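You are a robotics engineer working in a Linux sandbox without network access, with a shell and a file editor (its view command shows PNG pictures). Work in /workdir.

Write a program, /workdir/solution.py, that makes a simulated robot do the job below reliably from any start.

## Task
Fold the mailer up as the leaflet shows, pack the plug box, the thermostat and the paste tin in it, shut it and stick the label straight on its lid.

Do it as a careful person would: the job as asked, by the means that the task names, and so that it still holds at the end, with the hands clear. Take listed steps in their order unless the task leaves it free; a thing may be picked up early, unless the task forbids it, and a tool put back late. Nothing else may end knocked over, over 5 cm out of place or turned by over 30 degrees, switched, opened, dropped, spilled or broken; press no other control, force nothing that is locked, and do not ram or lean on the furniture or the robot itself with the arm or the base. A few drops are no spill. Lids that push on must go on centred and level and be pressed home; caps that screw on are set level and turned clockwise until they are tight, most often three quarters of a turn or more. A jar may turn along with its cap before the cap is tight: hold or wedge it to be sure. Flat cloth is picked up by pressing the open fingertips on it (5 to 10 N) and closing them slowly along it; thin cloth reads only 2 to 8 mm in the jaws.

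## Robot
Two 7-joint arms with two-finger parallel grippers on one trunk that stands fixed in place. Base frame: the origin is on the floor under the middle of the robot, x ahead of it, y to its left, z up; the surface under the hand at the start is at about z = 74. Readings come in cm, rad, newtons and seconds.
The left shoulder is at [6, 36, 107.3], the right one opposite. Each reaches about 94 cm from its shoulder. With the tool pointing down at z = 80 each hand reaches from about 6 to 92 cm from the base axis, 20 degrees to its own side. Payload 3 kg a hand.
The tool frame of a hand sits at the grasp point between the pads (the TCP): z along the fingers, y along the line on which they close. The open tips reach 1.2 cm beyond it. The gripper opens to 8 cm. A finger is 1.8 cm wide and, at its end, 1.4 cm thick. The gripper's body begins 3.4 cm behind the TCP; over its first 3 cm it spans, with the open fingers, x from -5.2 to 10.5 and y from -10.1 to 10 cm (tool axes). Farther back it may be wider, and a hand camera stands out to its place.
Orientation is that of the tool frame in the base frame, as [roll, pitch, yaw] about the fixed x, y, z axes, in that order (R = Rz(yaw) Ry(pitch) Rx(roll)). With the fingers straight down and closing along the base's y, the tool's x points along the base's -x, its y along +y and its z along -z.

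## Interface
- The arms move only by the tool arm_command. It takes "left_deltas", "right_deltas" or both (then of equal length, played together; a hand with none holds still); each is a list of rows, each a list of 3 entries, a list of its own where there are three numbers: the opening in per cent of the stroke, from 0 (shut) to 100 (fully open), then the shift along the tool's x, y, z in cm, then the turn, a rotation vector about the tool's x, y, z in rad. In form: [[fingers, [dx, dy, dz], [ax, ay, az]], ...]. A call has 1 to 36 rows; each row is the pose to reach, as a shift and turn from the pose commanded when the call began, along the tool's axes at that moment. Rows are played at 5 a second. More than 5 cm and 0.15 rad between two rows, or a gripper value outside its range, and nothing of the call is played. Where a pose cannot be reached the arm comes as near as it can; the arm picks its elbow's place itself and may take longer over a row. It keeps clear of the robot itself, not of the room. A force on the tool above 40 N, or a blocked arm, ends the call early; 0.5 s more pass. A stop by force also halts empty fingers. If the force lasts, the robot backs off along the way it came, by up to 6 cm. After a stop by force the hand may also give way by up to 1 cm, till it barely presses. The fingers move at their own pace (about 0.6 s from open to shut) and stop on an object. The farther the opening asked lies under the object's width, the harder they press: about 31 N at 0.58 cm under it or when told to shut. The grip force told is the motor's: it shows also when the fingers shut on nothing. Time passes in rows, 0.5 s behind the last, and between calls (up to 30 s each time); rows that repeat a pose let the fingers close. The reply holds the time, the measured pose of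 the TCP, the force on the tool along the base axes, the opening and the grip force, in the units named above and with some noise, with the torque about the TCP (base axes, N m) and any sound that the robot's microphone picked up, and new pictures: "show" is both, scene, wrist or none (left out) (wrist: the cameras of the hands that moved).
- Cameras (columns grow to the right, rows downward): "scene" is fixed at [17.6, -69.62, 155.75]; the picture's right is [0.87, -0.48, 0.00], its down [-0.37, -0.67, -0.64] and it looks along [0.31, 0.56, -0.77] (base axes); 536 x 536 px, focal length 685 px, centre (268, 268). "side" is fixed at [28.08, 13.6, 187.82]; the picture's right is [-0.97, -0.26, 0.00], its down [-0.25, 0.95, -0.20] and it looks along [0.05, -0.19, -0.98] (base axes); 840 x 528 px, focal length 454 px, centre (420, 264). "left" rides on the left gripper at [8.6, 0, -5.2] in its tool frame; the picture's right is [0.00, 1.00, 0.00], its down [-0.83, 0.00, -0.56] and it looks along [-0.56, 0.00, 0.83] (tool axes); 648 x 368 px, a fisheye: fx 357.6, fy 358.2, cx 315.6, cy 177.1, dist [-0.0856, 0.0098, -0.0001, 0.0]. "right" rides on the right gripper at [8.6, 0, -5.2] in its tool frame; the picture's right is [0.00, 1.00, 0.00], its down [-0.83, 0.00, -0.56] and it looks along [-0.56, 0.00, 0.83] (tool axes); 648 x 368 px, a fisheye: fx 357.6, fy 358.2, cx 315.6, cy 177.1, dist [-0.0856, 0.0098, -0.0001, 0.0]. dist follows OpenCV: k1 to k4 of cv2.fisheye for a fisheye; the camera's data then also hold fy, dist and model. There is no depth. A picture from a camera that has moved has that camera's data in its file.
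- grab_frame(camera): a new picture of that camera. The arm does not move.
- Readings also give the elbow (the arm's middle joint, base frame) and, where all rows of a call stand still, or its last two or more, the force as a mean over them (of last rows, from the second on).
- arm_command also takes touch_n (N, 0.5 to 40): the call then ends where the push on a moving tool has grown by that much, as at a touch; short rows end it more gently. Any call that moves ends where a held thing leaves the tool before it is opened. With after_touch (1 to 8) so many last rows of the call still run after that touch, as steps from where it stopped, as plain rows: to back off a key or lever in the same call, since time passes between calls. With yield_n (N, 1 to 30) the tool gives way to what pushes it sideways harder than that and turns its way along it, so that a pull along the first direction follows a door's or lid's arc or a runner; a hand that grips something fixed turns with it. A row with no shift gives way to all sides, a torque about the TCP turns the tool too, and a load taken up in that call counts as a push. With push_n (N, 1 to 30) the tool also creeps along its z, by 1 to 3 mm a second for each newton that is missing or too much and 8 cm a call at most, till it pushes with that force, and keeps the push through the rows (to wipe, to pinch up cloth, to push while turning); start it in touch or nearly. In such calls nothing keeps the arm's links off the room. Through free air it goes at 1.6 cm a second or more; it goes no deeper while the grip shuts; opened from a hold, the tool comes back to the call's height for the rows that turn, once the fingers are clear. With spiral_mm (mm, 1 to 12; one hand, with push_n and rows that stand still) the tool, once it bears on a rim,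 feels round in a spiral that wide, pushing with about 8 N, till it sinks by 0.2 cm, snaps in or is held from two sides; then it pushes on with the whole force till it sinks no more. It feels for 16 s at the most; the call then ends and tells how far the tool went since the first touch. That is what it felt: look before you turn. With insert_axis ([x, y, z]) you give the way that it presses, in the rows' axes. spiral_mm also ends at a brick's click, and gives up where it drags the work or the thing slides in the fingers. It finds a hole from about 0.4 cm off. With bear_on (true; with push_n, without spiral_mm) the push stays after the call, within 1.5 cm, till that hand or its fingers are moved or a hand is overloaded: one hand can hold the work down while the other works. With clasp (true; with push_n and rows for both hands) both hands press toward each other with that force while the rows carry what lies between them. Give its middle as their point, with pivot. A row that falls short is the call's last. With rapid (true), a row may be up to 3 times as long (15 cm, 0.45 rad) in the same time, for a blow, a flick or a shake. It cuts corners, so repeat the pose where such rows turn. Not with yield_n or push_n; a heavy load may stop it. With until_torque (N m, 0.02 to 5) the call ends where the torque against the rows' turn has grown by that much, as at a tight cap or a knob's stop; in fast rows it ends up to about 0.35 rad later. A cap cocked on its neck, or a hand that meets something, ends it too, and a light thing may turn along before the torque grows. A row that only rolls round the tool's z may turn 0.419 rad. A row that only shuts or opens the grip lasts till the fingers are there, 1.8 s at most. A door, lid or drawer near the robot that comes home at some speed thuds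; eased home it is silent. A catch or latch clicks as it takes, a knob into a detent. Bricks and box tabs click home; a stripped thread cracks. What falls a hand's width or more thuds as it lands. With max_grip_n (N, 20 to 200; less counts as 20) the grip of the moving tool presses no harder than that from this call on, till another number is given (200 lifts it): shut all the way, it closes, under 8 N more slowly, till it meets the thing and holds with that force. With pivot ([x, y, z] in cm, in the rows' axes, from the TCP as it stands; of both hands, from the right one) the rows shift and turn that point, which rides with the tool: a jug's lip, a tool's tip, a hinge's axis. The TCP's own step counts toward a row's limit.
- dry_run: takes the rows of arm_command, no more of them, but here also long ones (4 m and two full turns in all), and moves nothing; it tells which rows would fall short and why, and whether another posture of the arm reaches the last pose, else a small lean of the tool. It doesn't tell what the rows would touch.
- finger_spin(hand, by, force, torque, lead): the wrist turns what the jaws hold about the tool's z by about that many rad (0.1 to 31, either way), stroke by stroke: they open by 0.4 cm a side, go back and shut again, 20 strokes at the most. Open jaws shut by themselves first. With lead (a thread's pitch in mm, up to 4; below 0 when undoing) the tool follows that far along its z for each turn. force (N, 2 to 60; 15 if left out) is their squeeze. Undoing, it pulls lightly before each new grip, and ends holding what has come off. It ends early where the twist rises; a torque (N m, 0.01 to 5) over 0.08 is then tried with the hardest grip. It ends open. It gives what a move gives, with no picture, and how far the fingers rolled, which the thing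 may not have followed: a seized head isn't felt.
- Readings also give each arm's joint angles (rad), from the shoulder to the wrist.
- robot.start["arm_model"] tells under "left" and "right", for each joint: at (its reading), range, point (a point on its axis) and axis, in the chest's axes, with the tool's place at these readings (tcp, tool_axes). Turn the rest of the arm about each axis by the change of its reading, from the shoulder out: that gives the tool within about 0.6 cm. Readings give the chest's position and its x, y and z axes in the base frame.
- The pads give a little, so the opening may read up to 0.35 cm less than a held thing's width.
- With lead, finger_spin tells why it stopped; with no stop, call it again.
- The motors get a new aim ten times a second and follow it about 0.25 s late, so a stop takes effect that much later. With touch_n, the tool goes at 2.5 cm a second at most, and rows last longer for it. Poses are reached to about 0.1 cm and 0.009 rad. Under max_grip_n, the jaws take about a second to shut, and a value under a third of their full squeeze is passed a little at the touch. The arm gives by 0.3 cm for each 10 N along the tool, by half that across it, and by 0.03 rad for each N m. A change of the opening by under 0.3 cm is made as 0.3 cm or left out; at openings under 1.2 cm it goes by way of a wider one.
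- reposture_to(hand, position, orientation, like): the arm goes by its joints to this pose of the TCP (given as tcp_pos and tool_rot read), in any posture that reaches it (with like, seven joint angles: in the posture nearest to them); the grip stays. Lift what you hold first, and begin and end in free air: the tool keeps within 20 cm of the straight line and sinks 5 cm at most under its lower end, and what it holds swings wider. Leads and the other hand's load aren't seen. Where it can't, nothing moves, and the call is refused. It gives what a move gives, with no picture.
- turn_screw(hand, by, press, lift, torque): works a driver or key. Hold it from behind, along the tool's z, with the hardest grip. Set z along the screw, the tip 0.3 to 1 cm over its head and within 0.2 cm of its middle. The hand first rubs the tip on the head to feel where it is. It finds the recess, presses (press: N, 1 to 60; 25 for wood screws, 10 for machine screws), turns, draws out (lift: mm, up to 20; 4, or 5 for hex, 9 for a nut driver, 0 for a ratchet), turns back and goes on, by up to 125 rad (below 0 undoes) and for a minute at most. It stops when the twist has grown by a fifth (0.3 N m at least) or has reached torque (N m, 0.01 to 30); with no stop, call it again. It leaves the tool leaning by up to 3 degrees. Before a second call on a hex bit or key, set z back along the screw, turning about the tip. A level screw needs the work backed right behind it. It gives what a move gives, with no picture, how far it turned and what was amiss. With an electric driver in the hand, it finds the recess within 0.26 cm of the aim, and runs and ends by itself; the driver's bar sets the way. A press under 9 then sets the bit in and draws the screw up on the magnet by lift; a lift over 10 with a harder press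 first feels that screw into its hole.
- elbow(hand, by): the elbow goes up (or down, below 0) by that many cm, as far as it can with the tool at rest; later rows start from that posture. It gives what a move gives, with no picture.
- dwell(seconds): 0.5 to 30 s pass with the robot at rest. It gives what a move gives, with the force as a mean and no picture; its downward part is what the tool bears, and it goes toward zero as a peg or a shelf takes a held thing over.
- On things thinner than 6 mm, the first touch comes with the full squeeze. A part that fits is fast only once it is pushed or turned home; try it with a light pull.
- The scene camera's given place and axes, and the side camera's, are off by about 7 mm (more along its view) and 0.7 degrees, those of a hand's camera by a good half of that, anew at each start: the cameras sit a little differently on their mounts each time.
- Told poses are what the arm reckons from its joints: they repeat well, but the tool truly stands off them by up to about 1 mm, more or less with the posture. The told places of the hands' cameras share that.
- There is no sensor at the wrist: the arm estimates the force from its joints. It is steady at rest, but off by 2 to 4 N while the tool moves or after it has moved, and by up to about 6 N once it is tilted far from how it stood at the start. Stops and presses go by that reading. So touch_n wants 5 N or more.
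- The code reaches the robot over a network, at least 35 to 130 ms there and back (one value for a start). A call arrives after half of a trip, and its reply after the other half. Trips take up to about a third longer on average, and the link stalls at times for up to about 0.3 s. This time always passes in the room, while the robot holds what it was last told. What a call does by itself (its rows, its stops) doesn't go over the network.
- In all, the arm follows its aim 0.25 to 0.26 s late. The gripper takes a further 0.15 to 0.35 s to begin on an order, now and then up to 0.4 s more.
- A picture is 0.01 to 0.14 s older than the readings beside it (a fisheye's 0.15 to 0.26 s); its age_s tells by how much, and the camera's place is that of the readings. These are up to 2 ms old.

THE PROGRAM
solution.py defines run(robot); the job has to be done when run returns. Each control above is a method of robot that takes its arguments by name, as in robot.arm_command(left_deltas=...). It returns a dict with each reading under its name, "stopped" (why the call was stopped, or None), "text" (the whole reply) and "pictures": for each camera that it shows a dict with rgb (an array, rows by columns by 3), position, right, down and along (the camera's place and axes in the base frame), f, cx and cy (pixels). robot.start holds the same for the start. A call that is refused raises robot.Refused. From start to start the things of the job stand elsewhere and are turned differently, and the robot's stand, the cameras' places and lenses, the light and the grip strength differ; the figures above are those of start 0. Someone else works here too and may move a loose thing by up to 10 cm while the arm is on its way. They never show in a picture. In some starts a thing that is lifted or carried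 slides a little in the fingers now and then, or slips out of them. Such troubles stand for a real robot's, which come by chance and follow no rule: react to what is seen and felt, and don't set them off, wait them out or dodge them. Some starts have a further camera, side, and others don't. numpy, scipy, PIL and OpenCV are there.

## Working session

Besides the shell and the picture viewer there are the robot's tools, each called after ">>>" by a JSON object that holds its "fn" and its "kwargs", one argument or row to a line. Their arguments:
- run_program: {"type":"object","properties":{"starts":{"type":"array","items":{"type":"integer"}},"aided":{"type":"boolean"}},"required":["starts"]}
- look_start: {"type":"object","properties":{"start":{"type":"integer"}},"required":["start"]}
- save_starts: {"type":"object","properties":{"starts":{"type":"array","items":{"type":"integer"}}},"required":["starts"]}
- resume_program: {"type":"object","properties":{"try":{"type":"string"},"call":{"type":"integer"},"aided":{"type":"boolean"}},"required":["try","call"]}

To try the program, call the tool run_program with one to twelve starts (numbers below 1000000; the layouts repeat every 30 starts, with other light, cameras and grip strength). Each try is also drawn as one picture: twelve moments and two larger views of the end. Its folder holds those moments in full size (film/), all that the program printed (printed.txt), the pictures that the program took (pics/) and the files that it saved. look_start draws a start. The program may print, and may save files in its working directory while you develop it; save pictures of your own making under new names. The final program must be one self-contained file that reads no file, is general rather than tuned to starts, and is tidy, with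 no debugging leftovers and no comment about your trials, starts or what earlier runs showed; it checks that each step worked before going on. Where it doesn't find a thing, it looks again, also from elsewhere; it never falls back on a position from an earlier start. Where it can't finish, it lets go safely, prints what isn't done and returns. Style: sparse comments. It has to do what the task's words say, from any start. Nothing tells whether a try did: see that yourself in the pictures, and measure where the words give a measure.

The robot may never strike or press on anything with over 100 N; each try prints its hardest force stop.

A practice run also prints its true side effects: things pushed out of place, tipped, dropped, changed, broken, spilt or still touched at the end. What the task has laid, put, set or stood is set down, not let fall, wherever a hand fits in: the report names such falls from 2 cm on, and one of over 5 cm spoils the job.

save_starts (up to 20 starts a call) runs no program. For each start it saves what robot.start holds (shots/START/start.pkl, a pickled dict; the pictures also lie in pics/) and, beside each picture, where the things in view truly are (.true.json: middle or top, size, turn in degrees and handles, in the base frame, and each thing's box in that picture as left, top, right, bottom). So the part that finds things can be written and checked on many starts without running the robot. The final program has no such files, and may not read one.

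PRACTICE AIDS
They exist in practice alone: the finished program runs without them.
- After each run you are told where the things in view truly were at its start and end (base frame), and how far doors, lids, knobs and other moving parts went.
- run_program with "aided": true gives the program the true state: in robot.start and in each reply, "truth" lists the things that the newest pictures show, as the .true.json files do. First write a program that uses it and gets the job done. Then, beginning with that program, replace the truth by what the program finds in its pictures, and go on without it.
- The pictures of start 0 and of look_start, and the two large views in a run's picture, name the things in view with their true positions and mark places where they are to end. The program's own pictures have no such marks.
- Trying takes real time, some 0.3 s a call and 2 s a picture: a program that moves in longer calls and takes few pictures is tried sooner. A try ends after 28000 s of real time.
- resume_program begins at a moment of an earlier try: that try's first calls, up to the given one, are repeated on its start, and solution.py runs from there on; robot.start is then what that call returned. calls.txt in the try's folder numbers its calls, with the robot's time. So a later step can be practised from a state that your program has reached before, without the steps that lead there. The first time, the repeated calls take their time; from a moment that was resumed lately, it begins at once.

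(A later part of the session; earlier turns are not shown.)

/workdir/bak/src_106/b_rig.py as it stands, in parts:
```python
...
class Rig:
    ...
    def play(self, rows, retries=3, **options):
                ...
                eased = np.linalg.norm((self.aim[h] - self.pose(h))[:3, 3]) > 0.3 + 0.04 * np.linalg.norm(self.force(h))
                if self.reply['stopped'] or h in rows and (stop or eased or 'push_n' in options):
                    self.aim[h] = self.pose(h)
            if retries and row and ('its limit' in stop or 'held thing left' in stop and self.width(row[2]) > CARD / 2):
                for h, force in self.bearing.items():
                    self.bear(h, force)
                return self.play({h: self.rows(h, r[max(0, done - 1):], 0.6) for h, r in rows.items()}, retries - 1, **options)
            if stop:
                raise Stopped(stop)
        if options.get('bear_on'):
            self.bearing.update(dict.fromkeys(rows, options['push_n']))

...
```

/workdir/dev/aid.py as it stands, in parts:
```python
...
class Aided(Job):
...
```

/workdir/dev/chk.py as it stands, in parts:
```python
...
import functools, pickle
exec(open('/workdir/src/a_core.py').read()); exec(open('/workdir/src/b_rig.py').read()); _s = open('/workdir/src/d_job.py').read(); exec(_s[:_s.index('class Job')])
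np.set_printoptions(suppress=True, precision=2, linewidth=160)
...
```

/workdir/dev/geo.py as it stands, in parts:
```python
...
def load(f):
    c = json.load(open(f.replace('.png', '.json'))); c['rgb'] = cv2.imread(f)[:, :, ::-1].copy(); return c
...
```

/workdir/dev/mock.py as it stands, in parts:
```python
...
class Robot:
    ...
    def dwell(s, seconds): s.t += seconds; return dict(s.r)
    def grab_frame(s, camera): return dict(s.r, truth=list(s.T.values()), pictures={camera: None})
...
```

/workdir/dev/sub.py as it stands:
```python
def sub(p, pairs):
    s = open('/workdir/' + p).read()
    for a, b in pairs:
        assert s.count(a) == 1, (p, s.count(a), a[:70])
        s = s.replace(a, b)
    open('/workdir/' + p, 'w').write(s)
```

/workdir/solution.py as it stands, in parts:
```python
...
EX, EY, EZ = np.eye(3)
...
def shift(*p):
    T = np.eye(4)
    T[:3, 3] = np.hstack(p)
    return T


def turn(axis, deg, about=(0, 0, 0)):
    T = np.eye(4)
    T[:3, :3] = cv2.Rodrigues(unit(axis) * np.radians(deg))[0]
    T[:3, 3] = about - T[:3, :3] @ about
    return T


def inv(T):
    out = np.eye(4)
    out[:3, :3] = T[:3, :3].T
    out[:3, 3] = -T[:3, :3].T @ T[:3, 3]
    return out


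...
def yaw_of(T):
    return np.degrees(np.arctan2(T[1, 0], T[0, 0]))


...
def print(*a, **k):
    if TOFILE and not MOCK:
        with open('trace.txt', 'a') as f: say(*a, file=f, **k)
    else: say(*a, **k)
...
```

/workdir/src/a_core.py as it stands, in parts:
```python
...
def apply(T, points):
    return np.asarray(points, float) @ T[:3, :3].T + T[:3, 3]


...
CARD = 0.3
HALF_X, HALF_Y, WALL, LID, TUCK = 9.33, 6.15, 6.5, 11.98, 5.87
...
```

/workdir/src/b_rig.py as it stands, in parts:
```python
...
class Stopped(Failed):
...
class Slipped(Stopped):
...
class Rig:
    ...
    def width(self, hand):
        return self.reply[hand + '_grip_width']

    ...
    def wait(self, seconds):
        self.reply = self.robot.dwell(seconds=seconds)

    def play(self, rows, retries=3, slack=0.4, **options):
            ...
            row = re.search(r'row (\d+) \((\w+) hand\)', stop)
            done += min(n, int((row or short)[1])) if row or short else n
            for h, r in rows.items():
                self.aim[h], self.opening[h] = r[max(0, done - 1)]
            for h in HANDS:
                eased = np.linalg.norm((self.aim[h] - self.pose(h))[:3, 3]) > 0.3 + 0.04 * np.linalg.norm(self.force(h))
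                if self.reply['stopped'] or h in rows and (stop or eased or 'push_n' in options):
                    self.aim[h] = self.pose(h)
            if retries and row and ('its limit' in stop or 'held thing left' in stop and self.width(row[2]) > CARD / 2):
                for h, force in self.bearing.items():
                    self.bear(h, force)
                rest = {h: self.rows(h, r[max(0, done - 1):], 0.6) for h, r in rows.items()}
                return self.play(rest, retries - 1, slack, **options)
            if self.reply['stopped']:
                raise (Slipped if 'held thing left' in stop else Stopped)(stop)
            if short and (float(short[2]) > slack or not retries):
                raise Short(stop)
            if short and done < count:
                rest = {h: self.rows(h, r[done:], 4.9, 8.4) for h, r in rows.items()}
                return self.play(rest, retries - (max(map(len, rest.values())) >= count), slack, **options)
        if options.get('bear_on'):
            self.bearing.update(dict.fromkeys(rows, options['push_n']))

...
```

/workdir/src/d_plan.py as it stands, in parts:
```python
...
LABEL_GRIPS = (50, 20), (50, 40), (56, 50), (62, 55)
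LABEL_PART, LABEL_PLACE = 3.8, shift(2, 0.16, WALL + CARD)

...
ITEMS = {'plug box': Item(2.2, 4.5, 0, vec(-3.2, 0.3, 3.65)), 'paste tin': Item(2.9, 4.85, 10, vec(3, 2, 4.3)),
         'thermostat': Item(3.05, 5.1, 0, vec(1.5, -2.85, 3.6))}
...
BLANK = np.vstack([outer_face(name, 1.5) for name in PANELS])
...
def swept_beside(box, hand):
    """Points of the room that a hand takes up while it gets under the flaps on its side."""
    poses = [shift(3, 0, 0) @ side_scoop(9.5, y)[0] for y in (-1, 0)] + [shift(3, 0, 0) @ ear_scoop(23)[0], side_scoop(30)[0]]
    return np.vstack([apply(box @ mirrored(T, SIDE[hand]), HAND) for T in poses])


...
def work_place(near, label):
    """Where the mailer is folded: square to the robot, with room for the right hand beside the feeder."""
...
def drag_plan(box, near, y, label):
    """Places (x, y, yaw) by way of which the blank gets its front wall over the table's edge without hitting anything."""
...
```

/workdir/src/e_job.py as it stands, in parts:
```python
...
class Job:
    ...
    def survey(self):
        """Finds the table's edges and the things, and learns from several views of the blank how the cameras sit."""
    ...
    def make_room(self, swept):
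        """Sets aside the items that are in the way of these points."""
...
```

View /workdir/runs/111_start48/film.png

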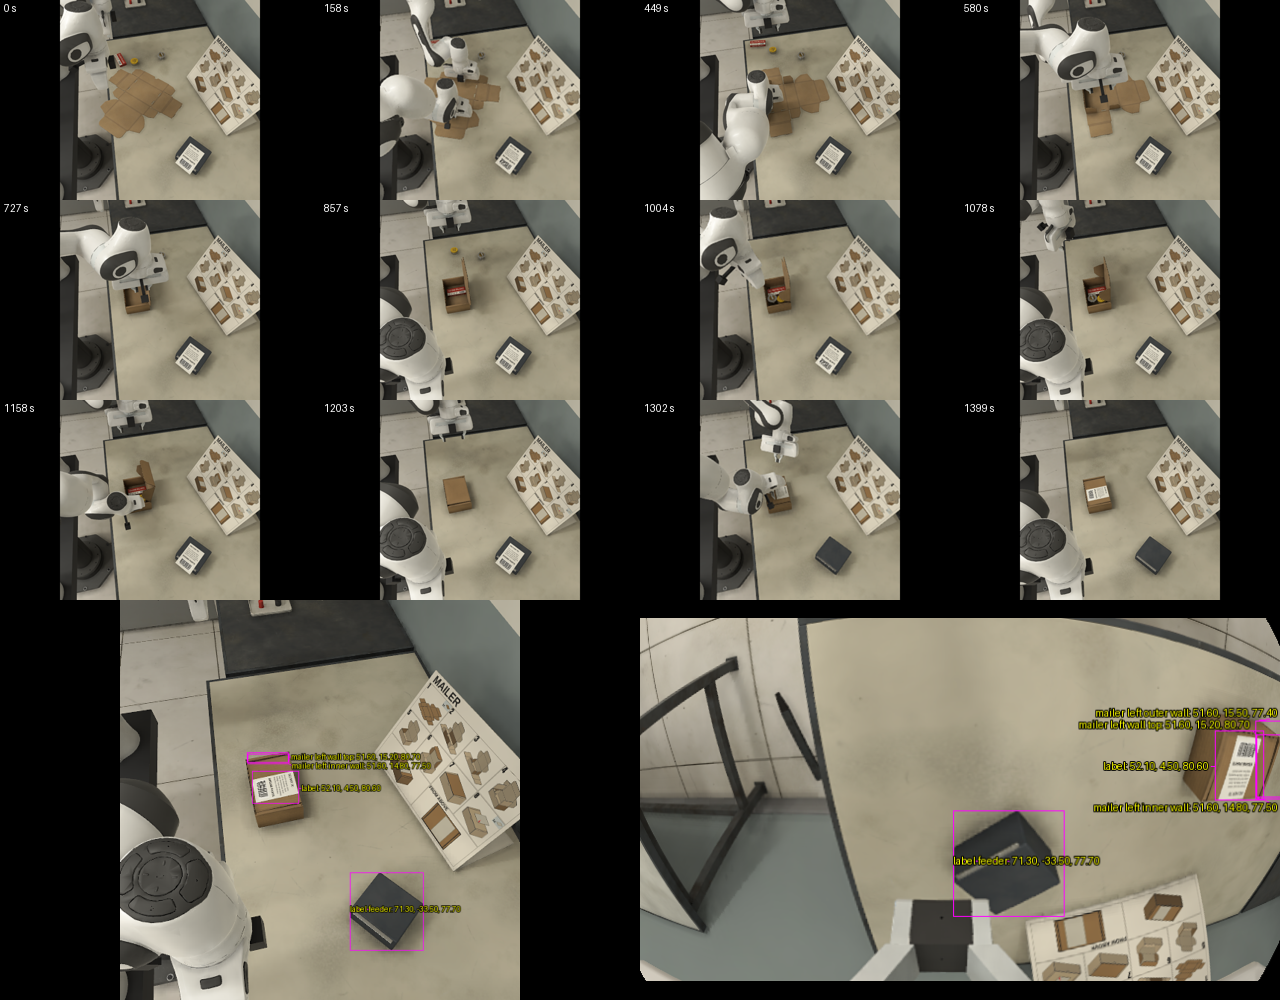

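```bash
cd /workdir; cat > dev/laberr.py <<'E'
import pickle, glob, json, sys, re, numpy as np
S={}; exec(open('/workdir/solution.py').read(),S); globals().update(S)
for d in sorted(sum((glob.glob('/workdir/runs/%s_*'%r) for r in sys.argv[1:]),[])):
    n=int(d.split('start')[1]); L=pickle.load(open(d+'/log.pkl','rb'))[-1]; T={}
    for f in glob.glob(f'/workdir/shots/{n%30}/pics/*.true.json'):
        for t in json.load(open(f))['things']: T.setdefault(t['name'],t)
    t=T['label']; D=inv(shift(t['centre'])@turn(EZ,t['yaw']))@L['label']; tr=open(d+'/trace.txt').read()
    print(n, D[:3,3].round(2), '%.1f'%yaw_of(D), re.findall(r'hard (\[.*?\])',tr), re.findall(r'free (\[.*?\])',tr), re.findall('grips (\w+)',tr))
E
python dev/laberr.py 110 111; grep -n "park\|carry" runs/111_start46/calls.txt | head -3; sed -n 1,400p runs/111_start46/calls.txt | awk '{printf "%s:%s:%s ", $1,$2,substr($4,1,3)} NR==75{exit}'; cat dev/r3.py
```

```text
30 [0.26 0.16 0.  ] 0.0 [] [] ['left']
32 [ 0.01 -0.25  0.  ] 0.0 ['[0.07 1.23 1.6 ]'] ['[ 0.21  0.08 -0.1 ]'] ['right']
37 [-0.06  0.05  0.  ] -1.0 ['[0.05 1.1  1.7 ]'] ['[ 0.28 -0.14  0.  ]'] ['left']
44 [-0.03  0.04  0.  ] -0.0 ['[-0.07  1.12  1.7 ]'] ['[ 0.02 -0.12  0.1 ]'] ['left']
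34 [-0.1  -0.02  0.  ] 1.0 ['[0.03 0.87 1.8 ]'] ['[ 0.01 -0.17 -0.2 ]'] ['right']
39 [ 0.04 -0.15  0.  ] -1.5 ['[0.01 0.75 1.9 ]'] ['[-0.15 -0.15 -0.2 ]'] ['right']
40 [-0.04 -0.14  0.  ] -0.5 ['[0.08 1.14 1.6 ]'] ['[ 0.05 -0.02 -0.1 ]'] ['right']
41 [ 0.04 -0.08  0.  ] 0.5 ['[-0.05  0.98  1.8 ]'] ['[-0.14 -0.18 -0.2 ]'] ['right']
42 [-0.05 -0.    0.  ] -0.0 ['[-0.06  1.12  1.7 ]'] ['[ 0.07 -0.03 -0.1 ]'] ['right']
43 [-0.05 -0.06  0.  ] -0.5 ['[0.13 0.73 1.9 ]'] ['[ 0.1  -0.28 -0.2 ]'] ['right']
45 [ 0.07 -0.03  0.  ] 1.0 ['[-0.1   0.47  2.  ]'] ['[-0.   -0.63 -0.2 ]'] ['right']
46 [ 0.02 -0.03  0.  ] 0.5 ['[-0.08  0.83  1.8 ]'] ['[ 0.03 -0.18 -0.2 ]'] ['right']
47 [0.03 0.01 0.  ] -0.0 ['[-0.12  1.19  1.6 ]'] ['[-0.08 -0.08  0.  ]'] ['right']
48 [0.05 0.16 0.  ] 0.5 ['[-0.12  1.04  1.7 ]'] ['[-0.1  -0.02 -0.2 ]'] ['right']
49 [0.08 0.01 0.  ] 0.5 ['[0.01 1.13 1.7 ]'] ['[-0.02 -0.12 -0.1 ]'] ['left']
50 [-0.01  0.01  0.  ] -0.5 ['[0.13 1.1  1.7 ]'] ['[ 0.08 -0.05 -0.1 ]'] ['left']
1:2.7:arm 2:3.8:dwe 3:3.9:gra 4:7.5:arm 5:8.6:dwe 6:8.7:gra 7:12.3:arm 8:16.6:arm 9:19.0:arm 10:20.1:dwe 11:20.3:gra 12:24.6:arm 13:25.7:dwe 14:25.8:gra 15:30.3:arm 16:31.5:dwe 17:31.6:gra 18:35.9:arm 19:39.8:arm 20:42.2:arm 21:43.3:dwe 22:43.5:gra 23:47.7:arm 24:48.9:dwe 25:49.0:gra 26:53.7:arm 27:54.8:dwe 28:54.9:gra 29:59.2:arm 30:63.4:arm 31:64.5:dwe 32:64.7:gra 33:68.6:arm 34:69.7:dwe 35:69.8:gra 36:73.4:arm 37:74.5:dwe 38:74.7:gra 39:76.0:arm 40:78.6:arm 41:80.5:arm 42:83.1:arm 43:87.5:arm 44:89.2:arm 45:90.2:arm 46:92.8:arm 47:94.0:dwe 48:94.1:gra 49:95.3:arm 50:97.9:arm 51:99.5:arm 52:101.1:arm 53:105.9:arm 54:110.3:arm 55:112.3:arm 56:113.3:arm 57:117.4:arm 58:118.5:dwe 59:118.7:gra 60:119.7:arm 61:122.4:arm 62:124.2:arm 63:127.0:arm 64:128.7:arm 65:130.4:arm 66:131.6:arm 67:136.0:arm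 68:140.3:arm 69:141.5:rep 70:143.3:rep 71:144.3:arm 72:147.8:arm 73:148.8:rep 74:150.8:rep 75:152.6:rep 
def run(robot):
    J = restore(robot); _ac = robot.arm_command
    class W:
        def __getattr__(s, k): return getattr(robot, k)
        def arm_command(s, **a):
            r = _ac(**a); print(len(next(iter(a.values()))), 'rows:', r['text'][:900]); return r
    J.rig.robot = W()
    guarded(J, lambda: (J.bend_front(90), J.fold_front_ear('right')))/workdir/dev/laberr.py:8: SyntaxWarning: invalid escape sequence '\w'
  print(n, D[:3,3].round(2), '%.1f'%yaw_of(D), re.findall(r'hard (\[.*?\])',tr), re.findall(r'free (\[.*?\])',tr), re.findall('grips (\w+)',tr))
```

```bash
cd /workdir; cat src/c_eye.py
```

```text
# ---------------------------------------------------------------- seeing

CAMERA = tool(vec(8.6, 0, -5.2), vec(-0.56, 0, 0.83), EY)


def viewpoint(target, azimuth, tilt, distance):
    """The tool pose from which its camera looks down on the target, tilted that far toward the azimuth."""
    d = vec(cos(azimuth), sin(azimuth), 0)
    along = -d * sin(tilt) - EZ * cos(tilt)
    return tool(target - distance * along, along, np.cross(-d, along)) @ inv(CAMERA)


def nudge(x):
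    T = shift(x[:3])
    T[:3, :3] = cv2.Rodrigues(np.radians(x[3:]))[0]
    return T


def ramp(values, low, high):
    return np.clip((values - low) / (high - low), 0, 1)


def slab(outline, low, high):
    return np.vstack([np.c_[outline[:, :2], np.full(len(outline), z)] for z in (low, high)])


SLABS = {name: slab(panel[3], 0, CARD) for name, panel in PANELS.items()}


def mailer_solids(box, folds):
    return [apply(box @ F, SLABS[name]) for name, F in panel_frames(folds).items()]


class Camera:
    """What is learnt of a hand's camera: how it sits on its mount, and the colour it gives the table."""

    def __init__(self):
        self.mount, self.table = np.eye(4), None


class View:
    """A picture from a hand's camera. `blocks` are convex solids that may hide what lies behind them."""

    def __init__(self, picture, camera, blocks):
        self.lens, self.camera, self.blocks = picture, camera, blocks
        self.told = shift(picture['position'])
        self.told[:3, :3] = np.column_stack([picture[axis] for axis in ('right', 'down', 'along')])
        self.log = np.log(cv2.GaussianBlur(np.float32(picture['rgb']), (0, 0), 0.8) + 8)
        clear = np.float32((picture['rgb'].max(2) > 1) & ~self.covered(blocks))
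        self.clear = cv2.erode(clear, np.ones((9, 9), np.uint8), borderValue=0)

    def covered(self, solids):
        """The pixels that these convex solids take up."""
        mask = np.zeros(self.log.shape[:2], np.uint8)
        for near in map(self.local, solids):
            if near[:, 2].max() > 1:
                corners = near[cv2.convexHull(self.flat(near), returnPoints=False)[:, 0]]
                corners[:, 2] = np.maximum(corners[:, 2], 1)
                rim = np.linspace(corners, np.roll(corners, -1, 0), 8, axis=1).reshape(-1, 3)
                cv2.fillPoly(mask, [np.int32(np.round(self.pixels(rim)))], 1)
        return mask > 0

    def local(self, points):
        return apply(inv(self.told @ self.camera.mount), points)

    @staticmethod
    def flat(local):
        return np.float32(local[:, :2] / np.maximum(local[:, 2:], 1))

    def pixels(self, local):
        c, r = self.lens, np.hypot(local[..., 0], local[..., 1]) + 1e-9
        t = np.minimum(np.arctan2(r, local[..., 2]), 1.5)
        scale = t * np.polyval([*c['dist'][::-1], 1], t * t) / r
        return np.stack([c['cx'] + c['f'] * scale * local[..., 0], c['cy'] + c['fy'] * scale * local[..., 1]], -1) - 0.5

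    def project(self, points):
        return self.pixels(self.local(points))

    @staticmethod
    def sample(image, pixels):
        return cv2.remap(image, np.float32(pixels), None, cv2.INTER_LINEAR)

    def plan(self, image, grid):
        """The image at these points of the room, and which of them it shows."""
        pixels = self.project(grid)
        return self.sample(image, pixels), self.sample(self.clear, pixels) > 0.99

    def tint(self):
        """Log colours against those of the table."""
        return self.log - self.camera.table

    def card(self):
        red, green, blue = cv2.split(self.tint())
        return ramp(red - blue, 0.05, 0.4) * ramp(red - green, 0, 0.06)

    def hues(self):
        red, green, blue = cv2.split(self.tint())
        return {'red': ramp(red - green - np.maximum(green - blue, 0), 0.08, 0.25), 'steel': ramp(blue - red, 0, 0.1),
                'yellow': ramp(2 * green - red - blue, 0.12, 0.32), 'dark': ramp(-green, 0.2, 0.7), 'card': self.card()}

    def outline(self, solids, gap=0.5):
        """Points on the silhouette of convex solids, each as two of their corners and a share of the way between."""
        flat = self.flat(self.local(np.vstack(solids)))
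        first = np.cumsum([0] + [len(s) for s in solids])
        hulls = [a + cv2.convexHull(flat[a:b], returnPoints=False)[:, 0] for a, b in zip(first, first[1:])]
        i, j = np.hstack(hulls), np.hstack([np.roll(h, -1) for h in hulls])
        count = np.int32(np.linalg.norm(flat[j] - flat[i], axis=1) * 30 / gap + 0.5)
        share = np.hstack([(np.arange(n) + 0.5) / n for n in count if n])
        i, j = np.repeat(i, count), np.repeat(j, count)
        along = flat[j] - flat[i]
        outward = along[:, ::-1] * (1, -1) / np.linalg.norm(along, axis=1)[:, None]
        free = np.ones(len(i), bool)
        for reach in (0.003, 0.015):
            probe = flat[i] + share[:, None] * along + reach * outward
            for h in hulls:
                side, offset = np.roll(flat[h], -1, 0) - flat[h], probe[:, None] - flat[h]
                free &= (side[:, 0] * offset[..., 1] - side[:, 1] * offset[..., 0]).min(1) < 0
        return i[free], j[free], share[free, None]

    def edges(self, image, solids, reach):
        """Where the image steps down near the solids' silhouette: the points, their normals and the steps' places."""
        i, j, share = self.outline(solids)
        corners = np.vstack(solids)
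        points = corners[i] + share * (corners[j] - corners[i])
        pixels = self.project(points)
        along = self.project(points + 0.01 * (corners[j] - corners[i])) - pixels
        along /= np.linalg.norm(along, axis=1)[:, None] + 1e-12
        normal = along[:, ::-1] * (1, -1)
        offsets = np.arange(-reach - 4, reach + 5)
        lines = pixels[:, None] + offsets[:, None] * normal[:, None]
        profile = np.mean([self.sample(image, lines + k * along[:, None]) for k in (-2, 0, 2)], 0)
        seen = self.sample(self.clear, lines).min(1) > 0.99
        windows = np.lib.stride_tricks.sliding_window_view(profile, 9, axis=1)
        steps = windows @ vec(1, 1, 1, 1, 0, -1, -1, -1, -1) / 4
        best = (steps - 0.2 * np.abs(offsets[4:-4]) / reach).argmax(1)
        window = windows[np.arange(len(best)), best]
        high, low = window[:, :2].mean(1), window[:, -2:].mean(1)
        fine = ramp(window, low[:, None], np.maximum(high, low + 0.1)[:, None]).sum(1) - 4.5
        found = seen & (high - low > 0.4)
        place = (pixels * normal).sum(1) + offsets[4 + best] + fine
        return (i[found], j[found], share[found], normal[found], place[found]), seen.sum()


def fit(views, images, model, start, spread, reaches=(14, 8, 4, 3)):
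    """Fits the numbers of a model, which gives convex solids, to its edges in the views.

    Returns them, their standard errors and the share of the silhouette that was found in its place."""
    x = start = np.array(start, float)
    for reach in reaches:
        solids = model(x)
        marks, seen = zip(*(view.edges(image, solids, reach) for view, image in zip(views, images)))

        def misses(x):
            corners = np.vstack(model(x))
            return np.hstack([(view.project(corners[i] + share * (corners[j] - corners[i])) * normal).sum(1) - place
                              for view, (i, j, share, normal, place) in zip(views, marks)])

        for _ in range(3):
            miss = misses(x)
            J = np.column_stack([misses(x + 0.01 * step) - miss for step in np.eye(len(x))]) / 0.01
            for _ in range(4):
                weight = 0.2 / (1 + (miss / (0.3 * reach)) ** 2)
                H = J.T @ (J * weight[:, None]) + np.diag(np.power(spread, -2.0))
                step = -np.linalg.solve(H, J.T @ (weight * miss) + (x - start) / np.square(spread))
                x, miss = x + step, miss + J @ step
    return x, np.sqrt(np.diag(np.linalg.inv(H))), (np.abs(misses(x)) < 2).sum() / max(1, sum(seen))


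def table_grid(low, high, z, pitch):
    xs, ys = np.meshgrid(np.arange(low[0], high[0], pitch), np.arange(low[1], high[1], pitch), indexing='ij')
    return np.stack([xs, ys, np.full_like(xs, TABLE + z)], -1)


def mosaic(views, images, grid):
    """The mean of what the views show at these points, and how many of them show each."""
    plans = [view.plan(image, grid) for view, image in zip(views, images)]
    count = np.sum([seen for _, seen in plans], 0)
    total = np.sum([(plan.T * seen.T).T for plan, seen in plans], 0)
    return np.float32((total.T / np.maximum(count, 1).T).T), count


def stencil(polygons, yaw, radius, pitch):
    n = int(radius / pitch)
    out = np.zeros((2 * n + 1, 2 * n + 1), np.uint8)
    for polygon in polygons:
        points = apply(turn(EZ, yaw), polygon)[:, 1::-1] / pitch + n
        cv2.fillConvexPoly(out, np.int32(np.round(points * 16)), 1, shift=4)
    return np.float32(out)


def best_match(layers, stencils, yaws, grid):
    """The score and the pose at which the stencils, a function of the yaw, best match these layers of a plan."""
    best = -np.inf, None
    for yaw in yaws:
        score = sum(cv2.matchTemplate(layer, pattern, cv2.TM_CCORR) for layer, pattern in zip(layers, stencils(yaw)))
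        k = np.unravel_index(score.argmax(), score.shape) + (np.array(grid.shape[:2]) - score.shape) // 2
        if score.max() > best[0]:
            best = score.max(), on_table(*grid[k[0], k[1], :2], yaw)
    return best


def learn_table_colour(view):
    """The table is the commonest colour where the things lie, once the brown card is left out."""
    plan, seen = view.plan(view.log, table_grid((47, -45), (75, 52), 0, 0.5))
    colours = plan[seen]
    colours = colours[colours[:, 1] > np.median(colours[:, 1]) - 0.4]
    warmth = colours[:, 0] - colours[:, 2]
    view.camera.table = np.median(colours[np.abs(warmth - np.percentile(warmth, 25)) < 0.06], 0)


def spot_blank(views):
    """The flat blank's pose, roughly, wherever it lies."""
    grid = table_grid((-5, -65), (115, 85), CARD, 0.5)
    card, count = mosaic(views, [view.card() for view in views], grid)
    middle = vec(0, 8, 0)

    def stencils(yaw):
        inside = stencil([panel[3] - middle for panel in PANELS.values()], yaw, 30, 0.5)
        return [(2 * inside - cv2.dilate(inside, np.ones((11, 11)))) / inside.sum()]

    _, pose = best_match([np.float32((2 * card - 1) * (count > 0))], stencils, range(0, 360, 4), grid)
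    return pose @ shift(-middle)


def disc(radius):
    return np.array([(radius * cos(a), radius * sin(a), 0) for a in range(0, 360, 10)])


def oblong(left, right, near, far):
    return np.array([(left, near, 0), (right, near, 0), (right, far, 0), (left, far, 0)])


# For each thing the height of its top and its patches there: a hue, an area and its surround, and their weights.
LOOKS = {
    'plug box': (1.8, [('red', oblong(-2.25, 0.25, -5.25, 5.25), oblong(-3, 1, -6, 6), 0.7, -0.7),
                       ('steel', oblong(0.25, 2.25, -5.25, 5.25), oblong(-0.5, 3, -6, 6), 0.4, -0.4)]),
    'paste tin': (2.4, [('yellow', disc(2.45), disc(3.2), 1, -1)]),
    'thermostat': (2.45, [('yellow', disc(1.8), disc(2.7), 2, -4), ('steel', disc(2.6), disc(3.2), 0.4, -0.4)]),
    'label': (7.5, [('dark', oblong(-3.8, 3.8, -1.5, 5.9), oblong(-5, 5, -1.5, 7.1), -1, 1)]),
    'stuck label': (6.8, [('card', oblong(-3.8, 3.8, -5.7, 5.7), oblong(-5, 5, -5.7, 5.7), -1, 1)]),
}
ROUND = 'paste tin', 'thermostat'


def spot(name, view, low, high):
    """The score and the pose of the best match for a thing within this part of the table."""
    height, patches = LOOKS[name]
    hues = view.hues()
    yaws = [-90] if name in ROUND else range(0, 360, 5)

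    def stencils(yaw):
        for _, area, surround, weight, counterweight in patches:
            inner = stencil([area], yaw, 9, pitch)
            outer = stencil([surround], yaw, 9, pitch) - inner
            yield inner * (weight / inner.sum()) + outer * (counterweight / outer.sum())

    for pitch in (0.25, 0.07):
        grid = table_grid(np.subtract(low, 9), np.add(high, 9), height, pitch)
        layers = [np.multiply(*view.plan(hues[hue], grid)) for hue, *_ in patches]
        score, pose = best_match(layers, stencils, yaws, grid)
        low, high = pose[:2, 3] - 0.8, pose[:2, 3] + 0.8
        yaws = yaw_of(pose) + np.arange(-4, 4.1, 0.5) if len(yaws) > 1 else yaws
    if name == 'plug box' and yaw_of(pose) > 0:
        pose = pose @ turn(EZ, 180)
    return score, pose


def spot_fallen(view, low, high, known):
    """The pose of the largest patch that is neither table nor card nor one of the known solids, or None."""
    hues, grid = view.hues(), table_grid(low, high, 1.8, 0.2)
    strange = np.max([hues[hue] for hue in ('red', 'yellow', 'steel')], 0) * ~view.covered(known)
    patches = np.uint8(np.multiply(*view.plan(strange, grid)) > 0.4)
    for operation, size in ((cv2.MORPH_CLOSE, 5), (cv2.MORPH_OPEN, 7)):
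        patches = cv2.morphologyEx(patches, operation, np.ones((size, size), np.uint8))
    outlines = [np.float32(grid[c[:, 0, 1], c[:, 0, 0], :2])
                for c in cv2.findContours(patches, cv2.RETR_EXTERNAL, cv2.CHAIN_APPROX_NONE)[0]]
    outlines = [outline for outline in outlines if 5 < cv2.contourArea(outline) < 75]
    if not outlines:
        return None
    middle, (a, b), yaw = cv2.minAreaRect(max(outlines, key=cv2.contourArea))
    return on_table(*middle, wrap(yaw + 90 * (a > b) + 90, 180) - 90)


def calibrate(views, box):
    """Finds the flat blank's pose together with the way that the cameras sit on their mounts."""
    cameras = list(dict.fromkeys(view.camera for view in views))

    def model(x):
        for camera, numbers in zip(cameras, x[3:].reshape(-1, 6)):
            camera.mount = nudge(numbers)
        return mailer_solids(on_table(*x[:3]), {})

    start = np.r_[box[:2, 3], yaw_of(box), np.zeros(6 * len(cameras))]
    spread = np.r_[3, 3, 10, np.full(6 * len(cameras), 0.4)]
    x, _, share = fit(views, [view.card() for view in views], model, start, spread, (20, 12, 6, 3, 3))
    return on_table(*x[:3]), share


def track(view, box, folds):
    """The share of the mailer's outline that is seen near this pose and these folds, and its pose there."""
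    names = list(folds)

    def model(x):
        return mailer_solids(on_table(*x[:3]), dict(zip(names, x[3:])))

    start = np.r_[box[:2, 3], yaw_of(box), list(folds.values())]
    x, _, share = fit([view], [view.card()], model, start, np.r_[1, 1, 3, np.full(len(names), 4)])
    return share, on_table(*x[:3])


def coverage(view):
    """A score for a pose and folds of the mailer: how well its silhouette covers the card in the picture."""
    card = (2 * view.card() - 1) * view.clear
    return lambda box, folds: card[view.covered(mailer_solids(box, folds))].sum()


def spot_mailer(view, box, folds):
    """The mailer's pose, roughly, after it has been shifted from where it stood."""
    score = coverage(view)
    for step, reach, angles in ((4, 3, [0]), (2, 1, (-20, -10, 0, 10, 20)), (1, 1, (-4, 0, 4)), (0.6, 1, (-2, 0, 2))):
        moves = product(range(-reach, reach + 1), range(-reach, reach + 1), angles)
        box = max([box @ shift(step * x, step * y, 0) @ turn(EZ, a) for x, y, a in moves], key=lambda B: score(B, folds))
    return box


def fold_seen(view, box, folds, name):
    """The angle of one panel that best agrees with the picture; the expected one where the picture cannot tell."""
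    score = coverage(view)
    return max(range(-30, 101, 2), key=lambda angle: score(box, {**folds, name: angle}) - 3 * abs(angle - folds[name]))


def table_edges(views):
    """The x of the table's near edge and the y of its left one, by its dark rim."""
    grid = table_grid((20, -45), (70, 85), 0, 0.2)
    light, count = mosaic(views, [view.tint()[..., 1] for view in views], grid)
    light = np.ma.array(light, mask=count == 0)
    ahead = np.ma.median(light[:, :480], 1).filled(-9)
    rim = np.minimum(ahead[:-12], ahead[12:]) - np.where(ahead > -9, ahead, 9)[6:-6]
    near = 6 + rim[:160].argmax()
    across = np.ma.median(light[near + 15:near + 90], 0).filled(-9)
    left = 440 + np.argmax(across[440:] < across[430:-10] - 0.4)
    return grid[near, 0, 0] - 0.5, grid[0, left, 1] + 0.8
```

```bash
cd /workdir; cat > dev/s1.py <<'E'

def run(robot):
    J = Aided(robot)
    class W:
        def __getattr__(s, k): return getattr(robot, k)
        def arm_command(s, **a):
            w = J.rig.width('left'); r = robot.arm_command(**a)
            if 'held thing' in r['text'] or W.next:
                print('w %.2f -> %.2f f %.1f' % (w, r['left_grip_width'], r['left_grasp_force']), r['stopped'], re.findall('heard.*', r['text']), r['left_tcp_pos'], [(t['name'], t['centre'], t['tilt']) for t in robot.grab_frame(camera='left')['truth'] if t['name'] in ITEMS]); W.next = 'held thing' in r['text']
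            return r
    W.next = 0; J.rig.robot = W()
    J.survey(); place = work_place(J.near, J.label)
    stops, swept = drag_plan(J.box, J.near, place[1, 3], J.label)
    J.make_room(np.vstack([swept, swept_beside(place, 'left'), apply(place, BLANK)]))
    print({n: T[:2, 3] for n, T in J.items.items()})
E
./mk s1
```

```text
(no output)
```

>>> {"fn": "run_program", "kwargs": {
  "starts": [46,48],
  "aided": true
}}

```text
start 46: the program ran to its end; ended at 149 s after 77 calls; force stops 0; side effects: none; picture: runs/112_start46/film.png
truly, at the start (base frame, cm): mailer middle [51.2, 4.1, 74.1], turned -101.0 degrees; plug box middle [51.7, 35.8, 74.9], turned 155.0 degrees; mailer inside top [51.6, 4.1, 74.3], turned -101.0 degrees; thermostat middle [74.6, 27.9, 76.2], turned 159.0 degrees; paste tin middle [50.9, 51.5, 75.2], turned 101.0 degrees; label middle [66.2, -21.6, 81.5], turned -102.0 degrees; mailer left front ear middle [44.3, 17.4, 74.1], turned to -0.0 degrees (shut 90.0, open 0.0); mailer left inner wall middle [54.9, 23.5, 74.1], turned to 0.0 degrees (shut 90.0, open 0.0); mailer right outer wall middle [48.8, -8.2, 74.1], turned to 0.0 degrees (shut 90.0, open 0.0); mailer left wall top middle [54.3, 20.0, 74.1], turned to 0.0 degrees (shut 90.0, open 0.0); mailer right front ear middle [39.8, -5.6, 74.1], turned to -0.0 degrees (shut 90.0, open 0.0); mailer right wall top middle [48.1, -11.8, 74.1], turned to 0.0 degrees (shut 90.0, open 0.0); mailer front wall middle [42.0, 5.9, 74.1], turned to 0.0 degrees (shut 90.0, open 0.0); mailer left outer wall middle [53.6, 16.5, 74.1], turned to 0.0 degrees (shut 90.0, open 0.0); mailer right back ear middle [58.0, -9.2, 74.1], turned to 0.0 degrees (shut 90.0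, open 0.0); mailer back wall middle [60.4, 2.3, 74.1], turned to -0.0 degrees (shut 90.0, open 0.0)
truly, at the end (base frame, cm): mailer middle [51.2, 4.1, 74.1], turned -101.0 degrees; plug box middle [52.2, 64.9, 74.9], turned -180.0 degrees; mailer inside top [51.6, 4.1, 74.3], turned -101.0 degrees; thermostat middle [74.1, 64.7, 76.2], turned 159.0 degrees; paste tin middle [62.3, 64.9, 75.2], turned 101.0 degrees; label middle [66.2, -21.6, 81.5], turned -102.0 degrees; mailer left inner wall middle [54.9, 23.5, 74.1], turned to 0.0 degrees (shut 90.0, open 0.0); mailer left front ear middle [44.3, 17.4, 74.1], turned to -0.0 degrees (shut 90.0, open 0.0); mailer left wall top middle [54.3, 20.0, 74.1], turned to 0.0 degrees (shut 90.0, open 0.0); mailer right inner wall middle [47.4, -15.2, 74.1], turned to 0.0 degrees (shut 90.0, open 0.0); mailer left outer wall middle [53.6, 16.5, 74.1], turned to 0.0 degrees (shut 90.0, open 0.0)
truly, parts that move: mailer left front ear turns from 90 (shut) to 0 (open) degrees: -0 at the start, -0 to -0 on the way, -0 at the end; mailer left inner wall turns from 90 (shut) to 0 (open) degrees: 0 at the start, 0 to 0 on the way, 0 at the end; mailer right outer wall turns from 90 (shut) to 0 (open) degrees: 0 at the start, 0 to 0 on the way, 0 at the end; mailer left wall top turns from 90 (shut) to 0 (open) degrees: 0 at the start, 0 to 0 on the way, 0 at the end; mailer right front ear turns from 90 (shut) to 0 (open) degrees: -0 at the start, -0 to -0 on the way, -0 at the end; mailer right wall top turns from 90 (shut) to 0 (open) degrees: 0 at the start, 0 to 0 on the way, 0 at the end; mailer front wall turns from 90 (shut) to 0 (open) degrees: 0 at the start, 0 to 0 on the way, 0 at the end; mailer left outer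 wall turns from 90 (shut) to 0 (open) degrees: 0 at the start, 0 to 0 on the way, 0 at the end
>> missed plug box upright True
>> item plug box moved [ 7.32 -3.82] score 0.70
{'plug box': array([52.1, 64.8]), 'paste tin': array([62.1, 64.8]), 'thermostat': array([74.1, 64.8])}

start 48: the program ran to its end; ended at 98 s after 50 calls; force stops 0; side effects: none; picture: runs/112_start48/film.png
truly, at the start (base frame, cm): mailer middle [56.1, 9.5, 74.1], turned 133.0 degrees; plug box middle [45.2, 37.1, 74.9], turned -75.0 degrees; mailer inside top [55.8, 9.2, 74.3], turned 133.0 degrees; thermostat middle [71.9, 34.0, 76.2], turned 100.0 degrees; paste tin middle [53.9, 32.9, 75.2], turned -116.0 degrees; label middle [69.3, -35.1, 81.5], turned -52.0 degrees; mailer right inner wall middle [42.6, 23.9, 74.1], turned to 0.0 degrees (shut 90.0, open 0.0); mailer right wall top middle [45.0, 21.3, 74.1], turned to 0.0 degrees (shut 90.0, open 0.0); mailer right outer wall middle [47.5, 18.7, 74.1], turned to 0.0 degrees (shut 90.0, open 0.0); mailer right front ear middle [54.8, 24.4, 74.1], turned to -0.0 degrees (shut 90.0, open 0.0); mailer lid middle [42.4, -3.2, 74.1], turned to -0.0 degrees (shut 90.0, open 0.0); mailer tuck flap middle [35.9, -9.3, 74.1], turned to -0.0 degrees (shut 90.0, open 0.0); mailer right back ear middle [41.3, 11.8, 74.1], turned to 0.0 degrees (shut 90.0, open 0.0); mailer right lid wing middle [35.1, 4.5, 74.1], turned to 0.0 degrees (shut 90.0, open 0.0); mailer back wall middle [49.2, 3.0, 74.1], turned to -0.0 degrees (shut 90.0, open 0.0); mailer left lid wing middle [49.6, -11.1, 74.1], turned to 0.0 degrees (shut 90.0, open 0.0)
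truly, at the end (base frame, cm): mailer middle [56.1, 9.5, 74.1], turned 133.0 degrees; plug box middle [45.3, 54.7, 74.9], turned 1.0 degrees; mailer inside top [55.8, 9.2, 74.3], turned 133.0 degrees; thermostat middle [71.9, 34.0, 76.2], turned 100.0 degrees; paste tin middle [55.2, 54.8, 75.2], turned -116.0 degrees; label middle [69.3, -35.1, 81.5], turned -52.0 degrees; mailer right inner wall middle [42.6, 23.9, 74.1], turned to 0.0 degrees (shut 90.0, open 0.0); mailer right wall top middle [45.0, 21.3, 74.1], turned to 0.0 degrees (shut 90.0, open 0.0); mailer right front ear middle [54.8, 24.4, 74.1], turned to -0.0 degrees (shut 90.0, open 0.0); mailer right outer wall middle [47.5, 18.7, 74.1], turned to 0.0 degrees (shut 90.0, open 0.0); label feeder middle [71.4, -33.5, 77.7], turned -52.0 degrees
truly, parts that move: mailer right inner wall turns from 90 (shut) to 0 (open) degrees: 0 at the start, 0 to 0 on the way, 0 at the end; mailer right wall top turns from 90 (shut) to 0 (open) degrees: 0 at the start, 0 to 0 on the way, 0 at the end; mailer right outer wall turns from 90 (shut) to 0 (open) degrees: 0 at the start, 0 to 0 on the way, 0 at the end; mailer right front ear turns from 90 (shut) to 0 (open) degrees: -0 at the start, -0 to -0 on the way, -0 at the end; mailer lid turns from 90 (shut) to 0 (open) degrees: -0 at the start, -0 to -0 on the way, -0 at the end; mailer tuck flap turns from 90 (shut) to 0 (open) degrees: -0 at the start, -0 to -0 on the way, -0 at the end; mailer right back ear turns from 90 (shut) to 0 (open) degrees: 0 at the start, 0 to 0 on the way, 0 at the end; mailer right lid wing turns from 90 (shut) to 0 (open) degrees: 0 at the start, 0 to 0 on the way, 0 at the end
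{'plug box': array([45.1, 54.8]), 'paste tin': array([55.1, 54.8]), 'thermostat': array([72.03, 34.11])}
```

```bash
cd /workdir; cat > dev/s2.py <<'E'

def run(robot):
    r = robot.start; print(r['text'][:700])
    for k in range(3):
        print(r['left_grip_width'], r['left_grasp_force'], r['left_tcp_pos'], [(t['name'], t['centre'], t['tilt']) for t in robot.grab_frame(camera='left')['truth'] if t['name'] in ITEMS])
        r = robot.dwell(seconds=1)
E
./mk s2
```

```text
(no output)
```

>>> {"fn": "resume_program", "kwargs": {
  "try": "111_start46",
  "call": 52,
  "aided": true
}}

```text
start 46: the program ran to its end; ended at 106 s after 6 calls; force stops 0; side effects: paste tin was let fall 3 cm into its place; picture: runs/113_start46/film.png
truly, at the start (base frame, cm): mailer middle [51.2, 4.1, 74.1], turned -101.0 degrees; plug box middle [51.7, 35.8, 74.9], turned 155.0 degrees; mailer inside top [51.6, 4.1, 74.3], turned -101.0 degrees; thermostat middle [74.6, 27.9, 76.2], turned 159.0 degrees; paste tin middle [50.9, 51.5, 75.2], turned 101.0 degrees; label middle [66.2, -21.6, 81.5], turned -102.0 degrees; mailer left front ear middle [44.3, 17.4, 74.1], turned to -0.0 degrees (shut 90.0, open 0.0); mailer left inner wall middle [54.9, 23.5, 74.1], turned to 0.0 degrees (shut 90.0, open 0.0); mailer right outer wall middle [48.8, -8.2, 74.1], turned to 0.0 degrees (shut 90.0, open 0.0); mailer left wall top middle [54.3, 20.0, 74.1], turned to 0.0 degrees (shut 90.0, open 0.0); mailer right front ear middle [39.8, -5.6, 74.1], turned to -0.0 degrees (shut 90.0, open 0.0); mailer right wall top middle [48.1, -11.8, 74.1], turned to 0.0 degrees (shut 90.0, open 0.0); mailer front wall middle [42.0, 5.9, 74.1], turned to 0.0 degrees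 (shut 90.0, open 0.0); mailer left outer wall middle [53.6, 16.5, 74.1], turned to 0.0 degrees (shut 90.0, open 0.0); mailer right back ear middle [58.0, -9.2, 74.1], turned to 0.0 degrees (shut 90.0, open 0.0); mailer back wall middle [60.4, 2.3, 74.1], turned to -0.0 degrees (shut 90.0, open 0.0)
truly, at the end (base frame, cm): mailer middle [51.2, 4.1, 74.1], turned -101.0 degrees; plug box middle [52.2, 65.0, 74.9], turned -180.0 degrees; mailer inside top [51.6, 4.1, 74.3], turned -101.0 degrees; thermostat middle [74.6, 27.9, 76.2], turned 159.0 degrees; paste tin middle [51.3, 55.4, 75.2], turned 106.0 degrees; label middle [66.2, -21.6, 81.5], turned -102.0 degrees; mailer left inner wall middle [54.9, 23.5, 74.1], turned to 0.0 degrees (shut 90.0, open 0.0); mailer left wall top middle [54.3, 20.0, 74.1], turned to 0.0 degrees (shut 90.0, open 0.0); mailer left outer wall middle [53.6, 16.5, 74.1], turned to 0.0 degrees (shut 90.0, open 0.0); mailer left front ear middle [44.3, 17.4, 74.1], turned to -0.0 degrees (shut 90.0, open 0.0); mailer left back ear middle [62.5, 13.9, 74.1], turned to 0.0 degrees (shut 90.0, open 0.0); mailer right inner wall middle [47.4, -15.2, 74.1], turned to 0.0 degrees (shut 90.0, open 0.0)
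truly, parts that move: mailer left front ear turns from 90 (shut) to 0 (open) degrees: -0 at the start, -0 to -0 on the way, -0 at the end; mailer left inner wall turns from 90 (shut) to 0 (open) degrees: 0 at the start, 0 to 0 on the way, 0 at the end; mailer right outer wall turns from 90 (shut) to 0 (open) degrees: 0 at the start, 0 to 0 on the way, 0 at the end; mailer left wall top turns from 90 (shut) to 0 (open) degrees: 0 at the start, 0 to 0 on the way, 0 at the end; mailer right front ear turns from 90 (shut) to 0 (open) degrees: -0 at the start, -0 to -0 on the way, -0 at the end; mailer right wall top turns from 90 (shut) to 0 (open) degrees: 0 at the start, 0 to 0 on the way, 0 at the end; mailer front wall turns from 90 (shut) to 0 (open) degrees: 0 at the start, 0 to 0 on the way, 0 at the end; mailer left outer wall turns from 90 (shut) to 0 (open) degrees: 0 at the start, 0 to 0 on the way, 0 at the end
clock: 101.1
left_tcp_pos: [54.38, 55.86, 82.51]
left_tool_rot: [-3.14, 0.0, 3.141]
left_wrist_force: [0.4, 1.5, -0.7]
left_torque: [-0.19, -0.13, -0.11]
left_grip_width: 2.26
left_grasp_force: 0.1
left_joint angles: [-0.058, 0.386, -0.307, 2.307, 0.255, 0.48, -0.571]
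left_elbow: [25.01, 39.61, 133.61]
right_tcp_pos: [41.99, -41.99, 108.95]
right_tool_rot: [-3.139, -0.002, 3.141]
right_wrist_force: [1.2, -1.7, 0.8]
right_torque: [0.22, 0.07, -0.11]
right_grip_width: 8.0
right_grasp_force: 0.0
right_joint angles: [0.62, -0.763, -0.675, 2.562, -0.473, 1.258, 0.251]
right_elbow: [-5.0, -50.19, 134.61]
left joints allow a turn about the tool's z of: [4.014, -3.142]
chest position: [-0.01, -0.02,
2.26 0.1 [54.38, 55.86, 82.51] [('plug box', [52.2, 65.0, 74.9], 0), ('thermostat', [74.6, 27.9, 76.2], 0), ('paste tin', [51.3, 55.4, 75.2], 0)]
0.0 26.7 [54.38, 55.85, 82.51] [('plug box', [52.2, 65.0, 74.9], 0), ('thermostat', [74.6, 27.9, 76.2], 0), ('paste tin', [51.3, 55.4, 75.2], 0)]
0.0 26.7 [54.38, 55.85, 82.51] [('plug box', [52.2, 65.0, 74.9], 0), ('thermostat', [74.6, 27.9, 76.2], 0), ('paste tin', [51.3, 55.4, 75.2], 0)]
```

```bash
cd /workdir; cat > /tmp/e.py <<'E'
exec(open('/workdir/dev/sub.py').read())
sub('src/b_rig.py', [
("""            if retries and row and ('its limit' in stop or 'held thing left' in stop and self.width(row[2]) > CARD / 2):
""", """            if row and 'held thing left' in stop:
                self.wait(1)
                if self.width(row[2]) < 0.015:
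                    raise Slipped(stop)
            if retries and row and ('its limit' in stop or 'held thing left' in stop):
"""),
("""                raise (Slipped if 'held thing left' in stop else Stopped)(stop)
""", """                raise Stopped(stop)
"""),
])
sub('src/d_plan.py', [("shift(2, 0.16, WALL + CARD)", "shift(2, 0.3, WALL + CARD)")])
E
python /tmp/e.py; cat rs; sed -n 1,40p dev/restore.py 2>/dev/null; grep -n "def restore" -A22 dev/*.py | head -50; grep -n "^L1[2-6]" runs/111_start40/trace.txt | cut -c1-150
```

```text
#!/bin/bash
# rs PART RUN:K ... : solution.py for resuming
cd /workdir; p=$1; shift; [ $# -gt 0 ] && python dev/res.py "$@"; cat src/[a-y]_*.py dev/aid.py dev/state.py dev/$p.py > solution.py; python -c "import solution"
dev/res.py:11:def restore(robot):
dev/res.py-12-    J = Aided(robot); clock = robot.start['clock']
dev/res.py-13-    s = min(STATES, key=lambda s: abs(s['clock'] - clock) + 3 * sum(np.abs(s['aim'][h] - J.rig.pose(h)).max() for h in HANDS) * (abs(s['clock'] - clock) < 9))
dev/res.py-14-    for k in ('box', 'folds', 'holder', 'grasp', 'near', 'left', 'label', 'items'): setattr(J, k, s[k])
dev/res.py-15-    for h, (m, t) in s['cams'].items(): J.cameras[h].mount, J.cameras[h].table = m, t
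dev/res.py-16-    if abs(s['clock'] - clock) < 9: J.rig.opening, J.rig.strained = s['opening'], s['strained']
dev/res.py-17-    J.rig.bearing = {h: 25 for h in J.rig.strained}; KNOWN.update(s['known']); LAST.update(s['known'])
dev/res.py-18-    return J
dev/res.py-19-def guarded(J, f):
dev/res.py-20-    try: f()
dev/res.py-21-    except Failed as e: print('FAILED', str(e)[:150], [f.name for f in __import__('traceback').extract_tb(e.__traceback__)][2:]); VERBOSE.append(1); J.note('end')
dev/res.py-22-''')
--
dev/state.py:35:def restore(robot):
dev/state.py-36-    J = Aided(robot); clock = robot.start['clock']
dev/state.py-37-    s = min(STATES, key=lambda s: abs(s['clock'] - clock) + 3 * sum(np.abs(s['aim'][h] - J.rig.pose(h)).max() for h in HANDS) * (abs(s['clock'] - clock) < 9))
dev/state.py-38-    for k in ('box', 'folds', 'holder', 'grasp', 'near', 'left', 'label', 'items'): setattr(J, k, s[k])
dev/state.py-39-    for h, (m, t) in s['cams'].items(): J.cameras[h].mount, J.cameras[h].table = m, t
dev/state.py-40-    if abs(s['clock'] - clock) < 9: J.rig.opening, J.rig.strained = s['opening'], s['strained']
dev/state.py-41-    J.rig.bearing = {h: 25 for h in J.rig.strained}; KNOWN.update(s['known']); LAST.update(s['known'])
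dev/state.py-42-    return J
dev/state.py-43-def guarded(J, f):
dev/state.py-44-    try: f()
dev/state.py-45-    except Failed as e: print('FAILED', str(e)[:150], [f.name for f in __import__('traceback').extract_tb(e.__traceback__)][2:]); VERBOSE.append(1); J.note('end')
31:L12: box [49.9 16.1] -91.1 z-0.05 t0 |   moved -0.2 0.3 0.9 err 0.07 0.07 0.4 share 0.97 fill
32:L13: box [49.9 16.1] -91.1 z-0.05 t0 |   moved 0.1 0.1 0.4 err 0.08 0.02 0.4 share 0.98 fill
33:L14: box [50.  16.1] -90.6 z-0.05 t0 |   moved 0.1 -0.1 -0.2 err 0.12 -0.02 0.3 share 0.99 fill
36:L15: box [50.  16.1] -90.6 z-0.05 t0 |   moved 0.1 -0.0 0.3 err 0.10 -0.00 0.3 share 0.98 fill
37:L16: box [50.  16.1] -90.6 z-0.05 t0 |   moved 0.1 -0.0 0.3 err -0.07 0.02 -0.2 share 0.97 fold_wing
```

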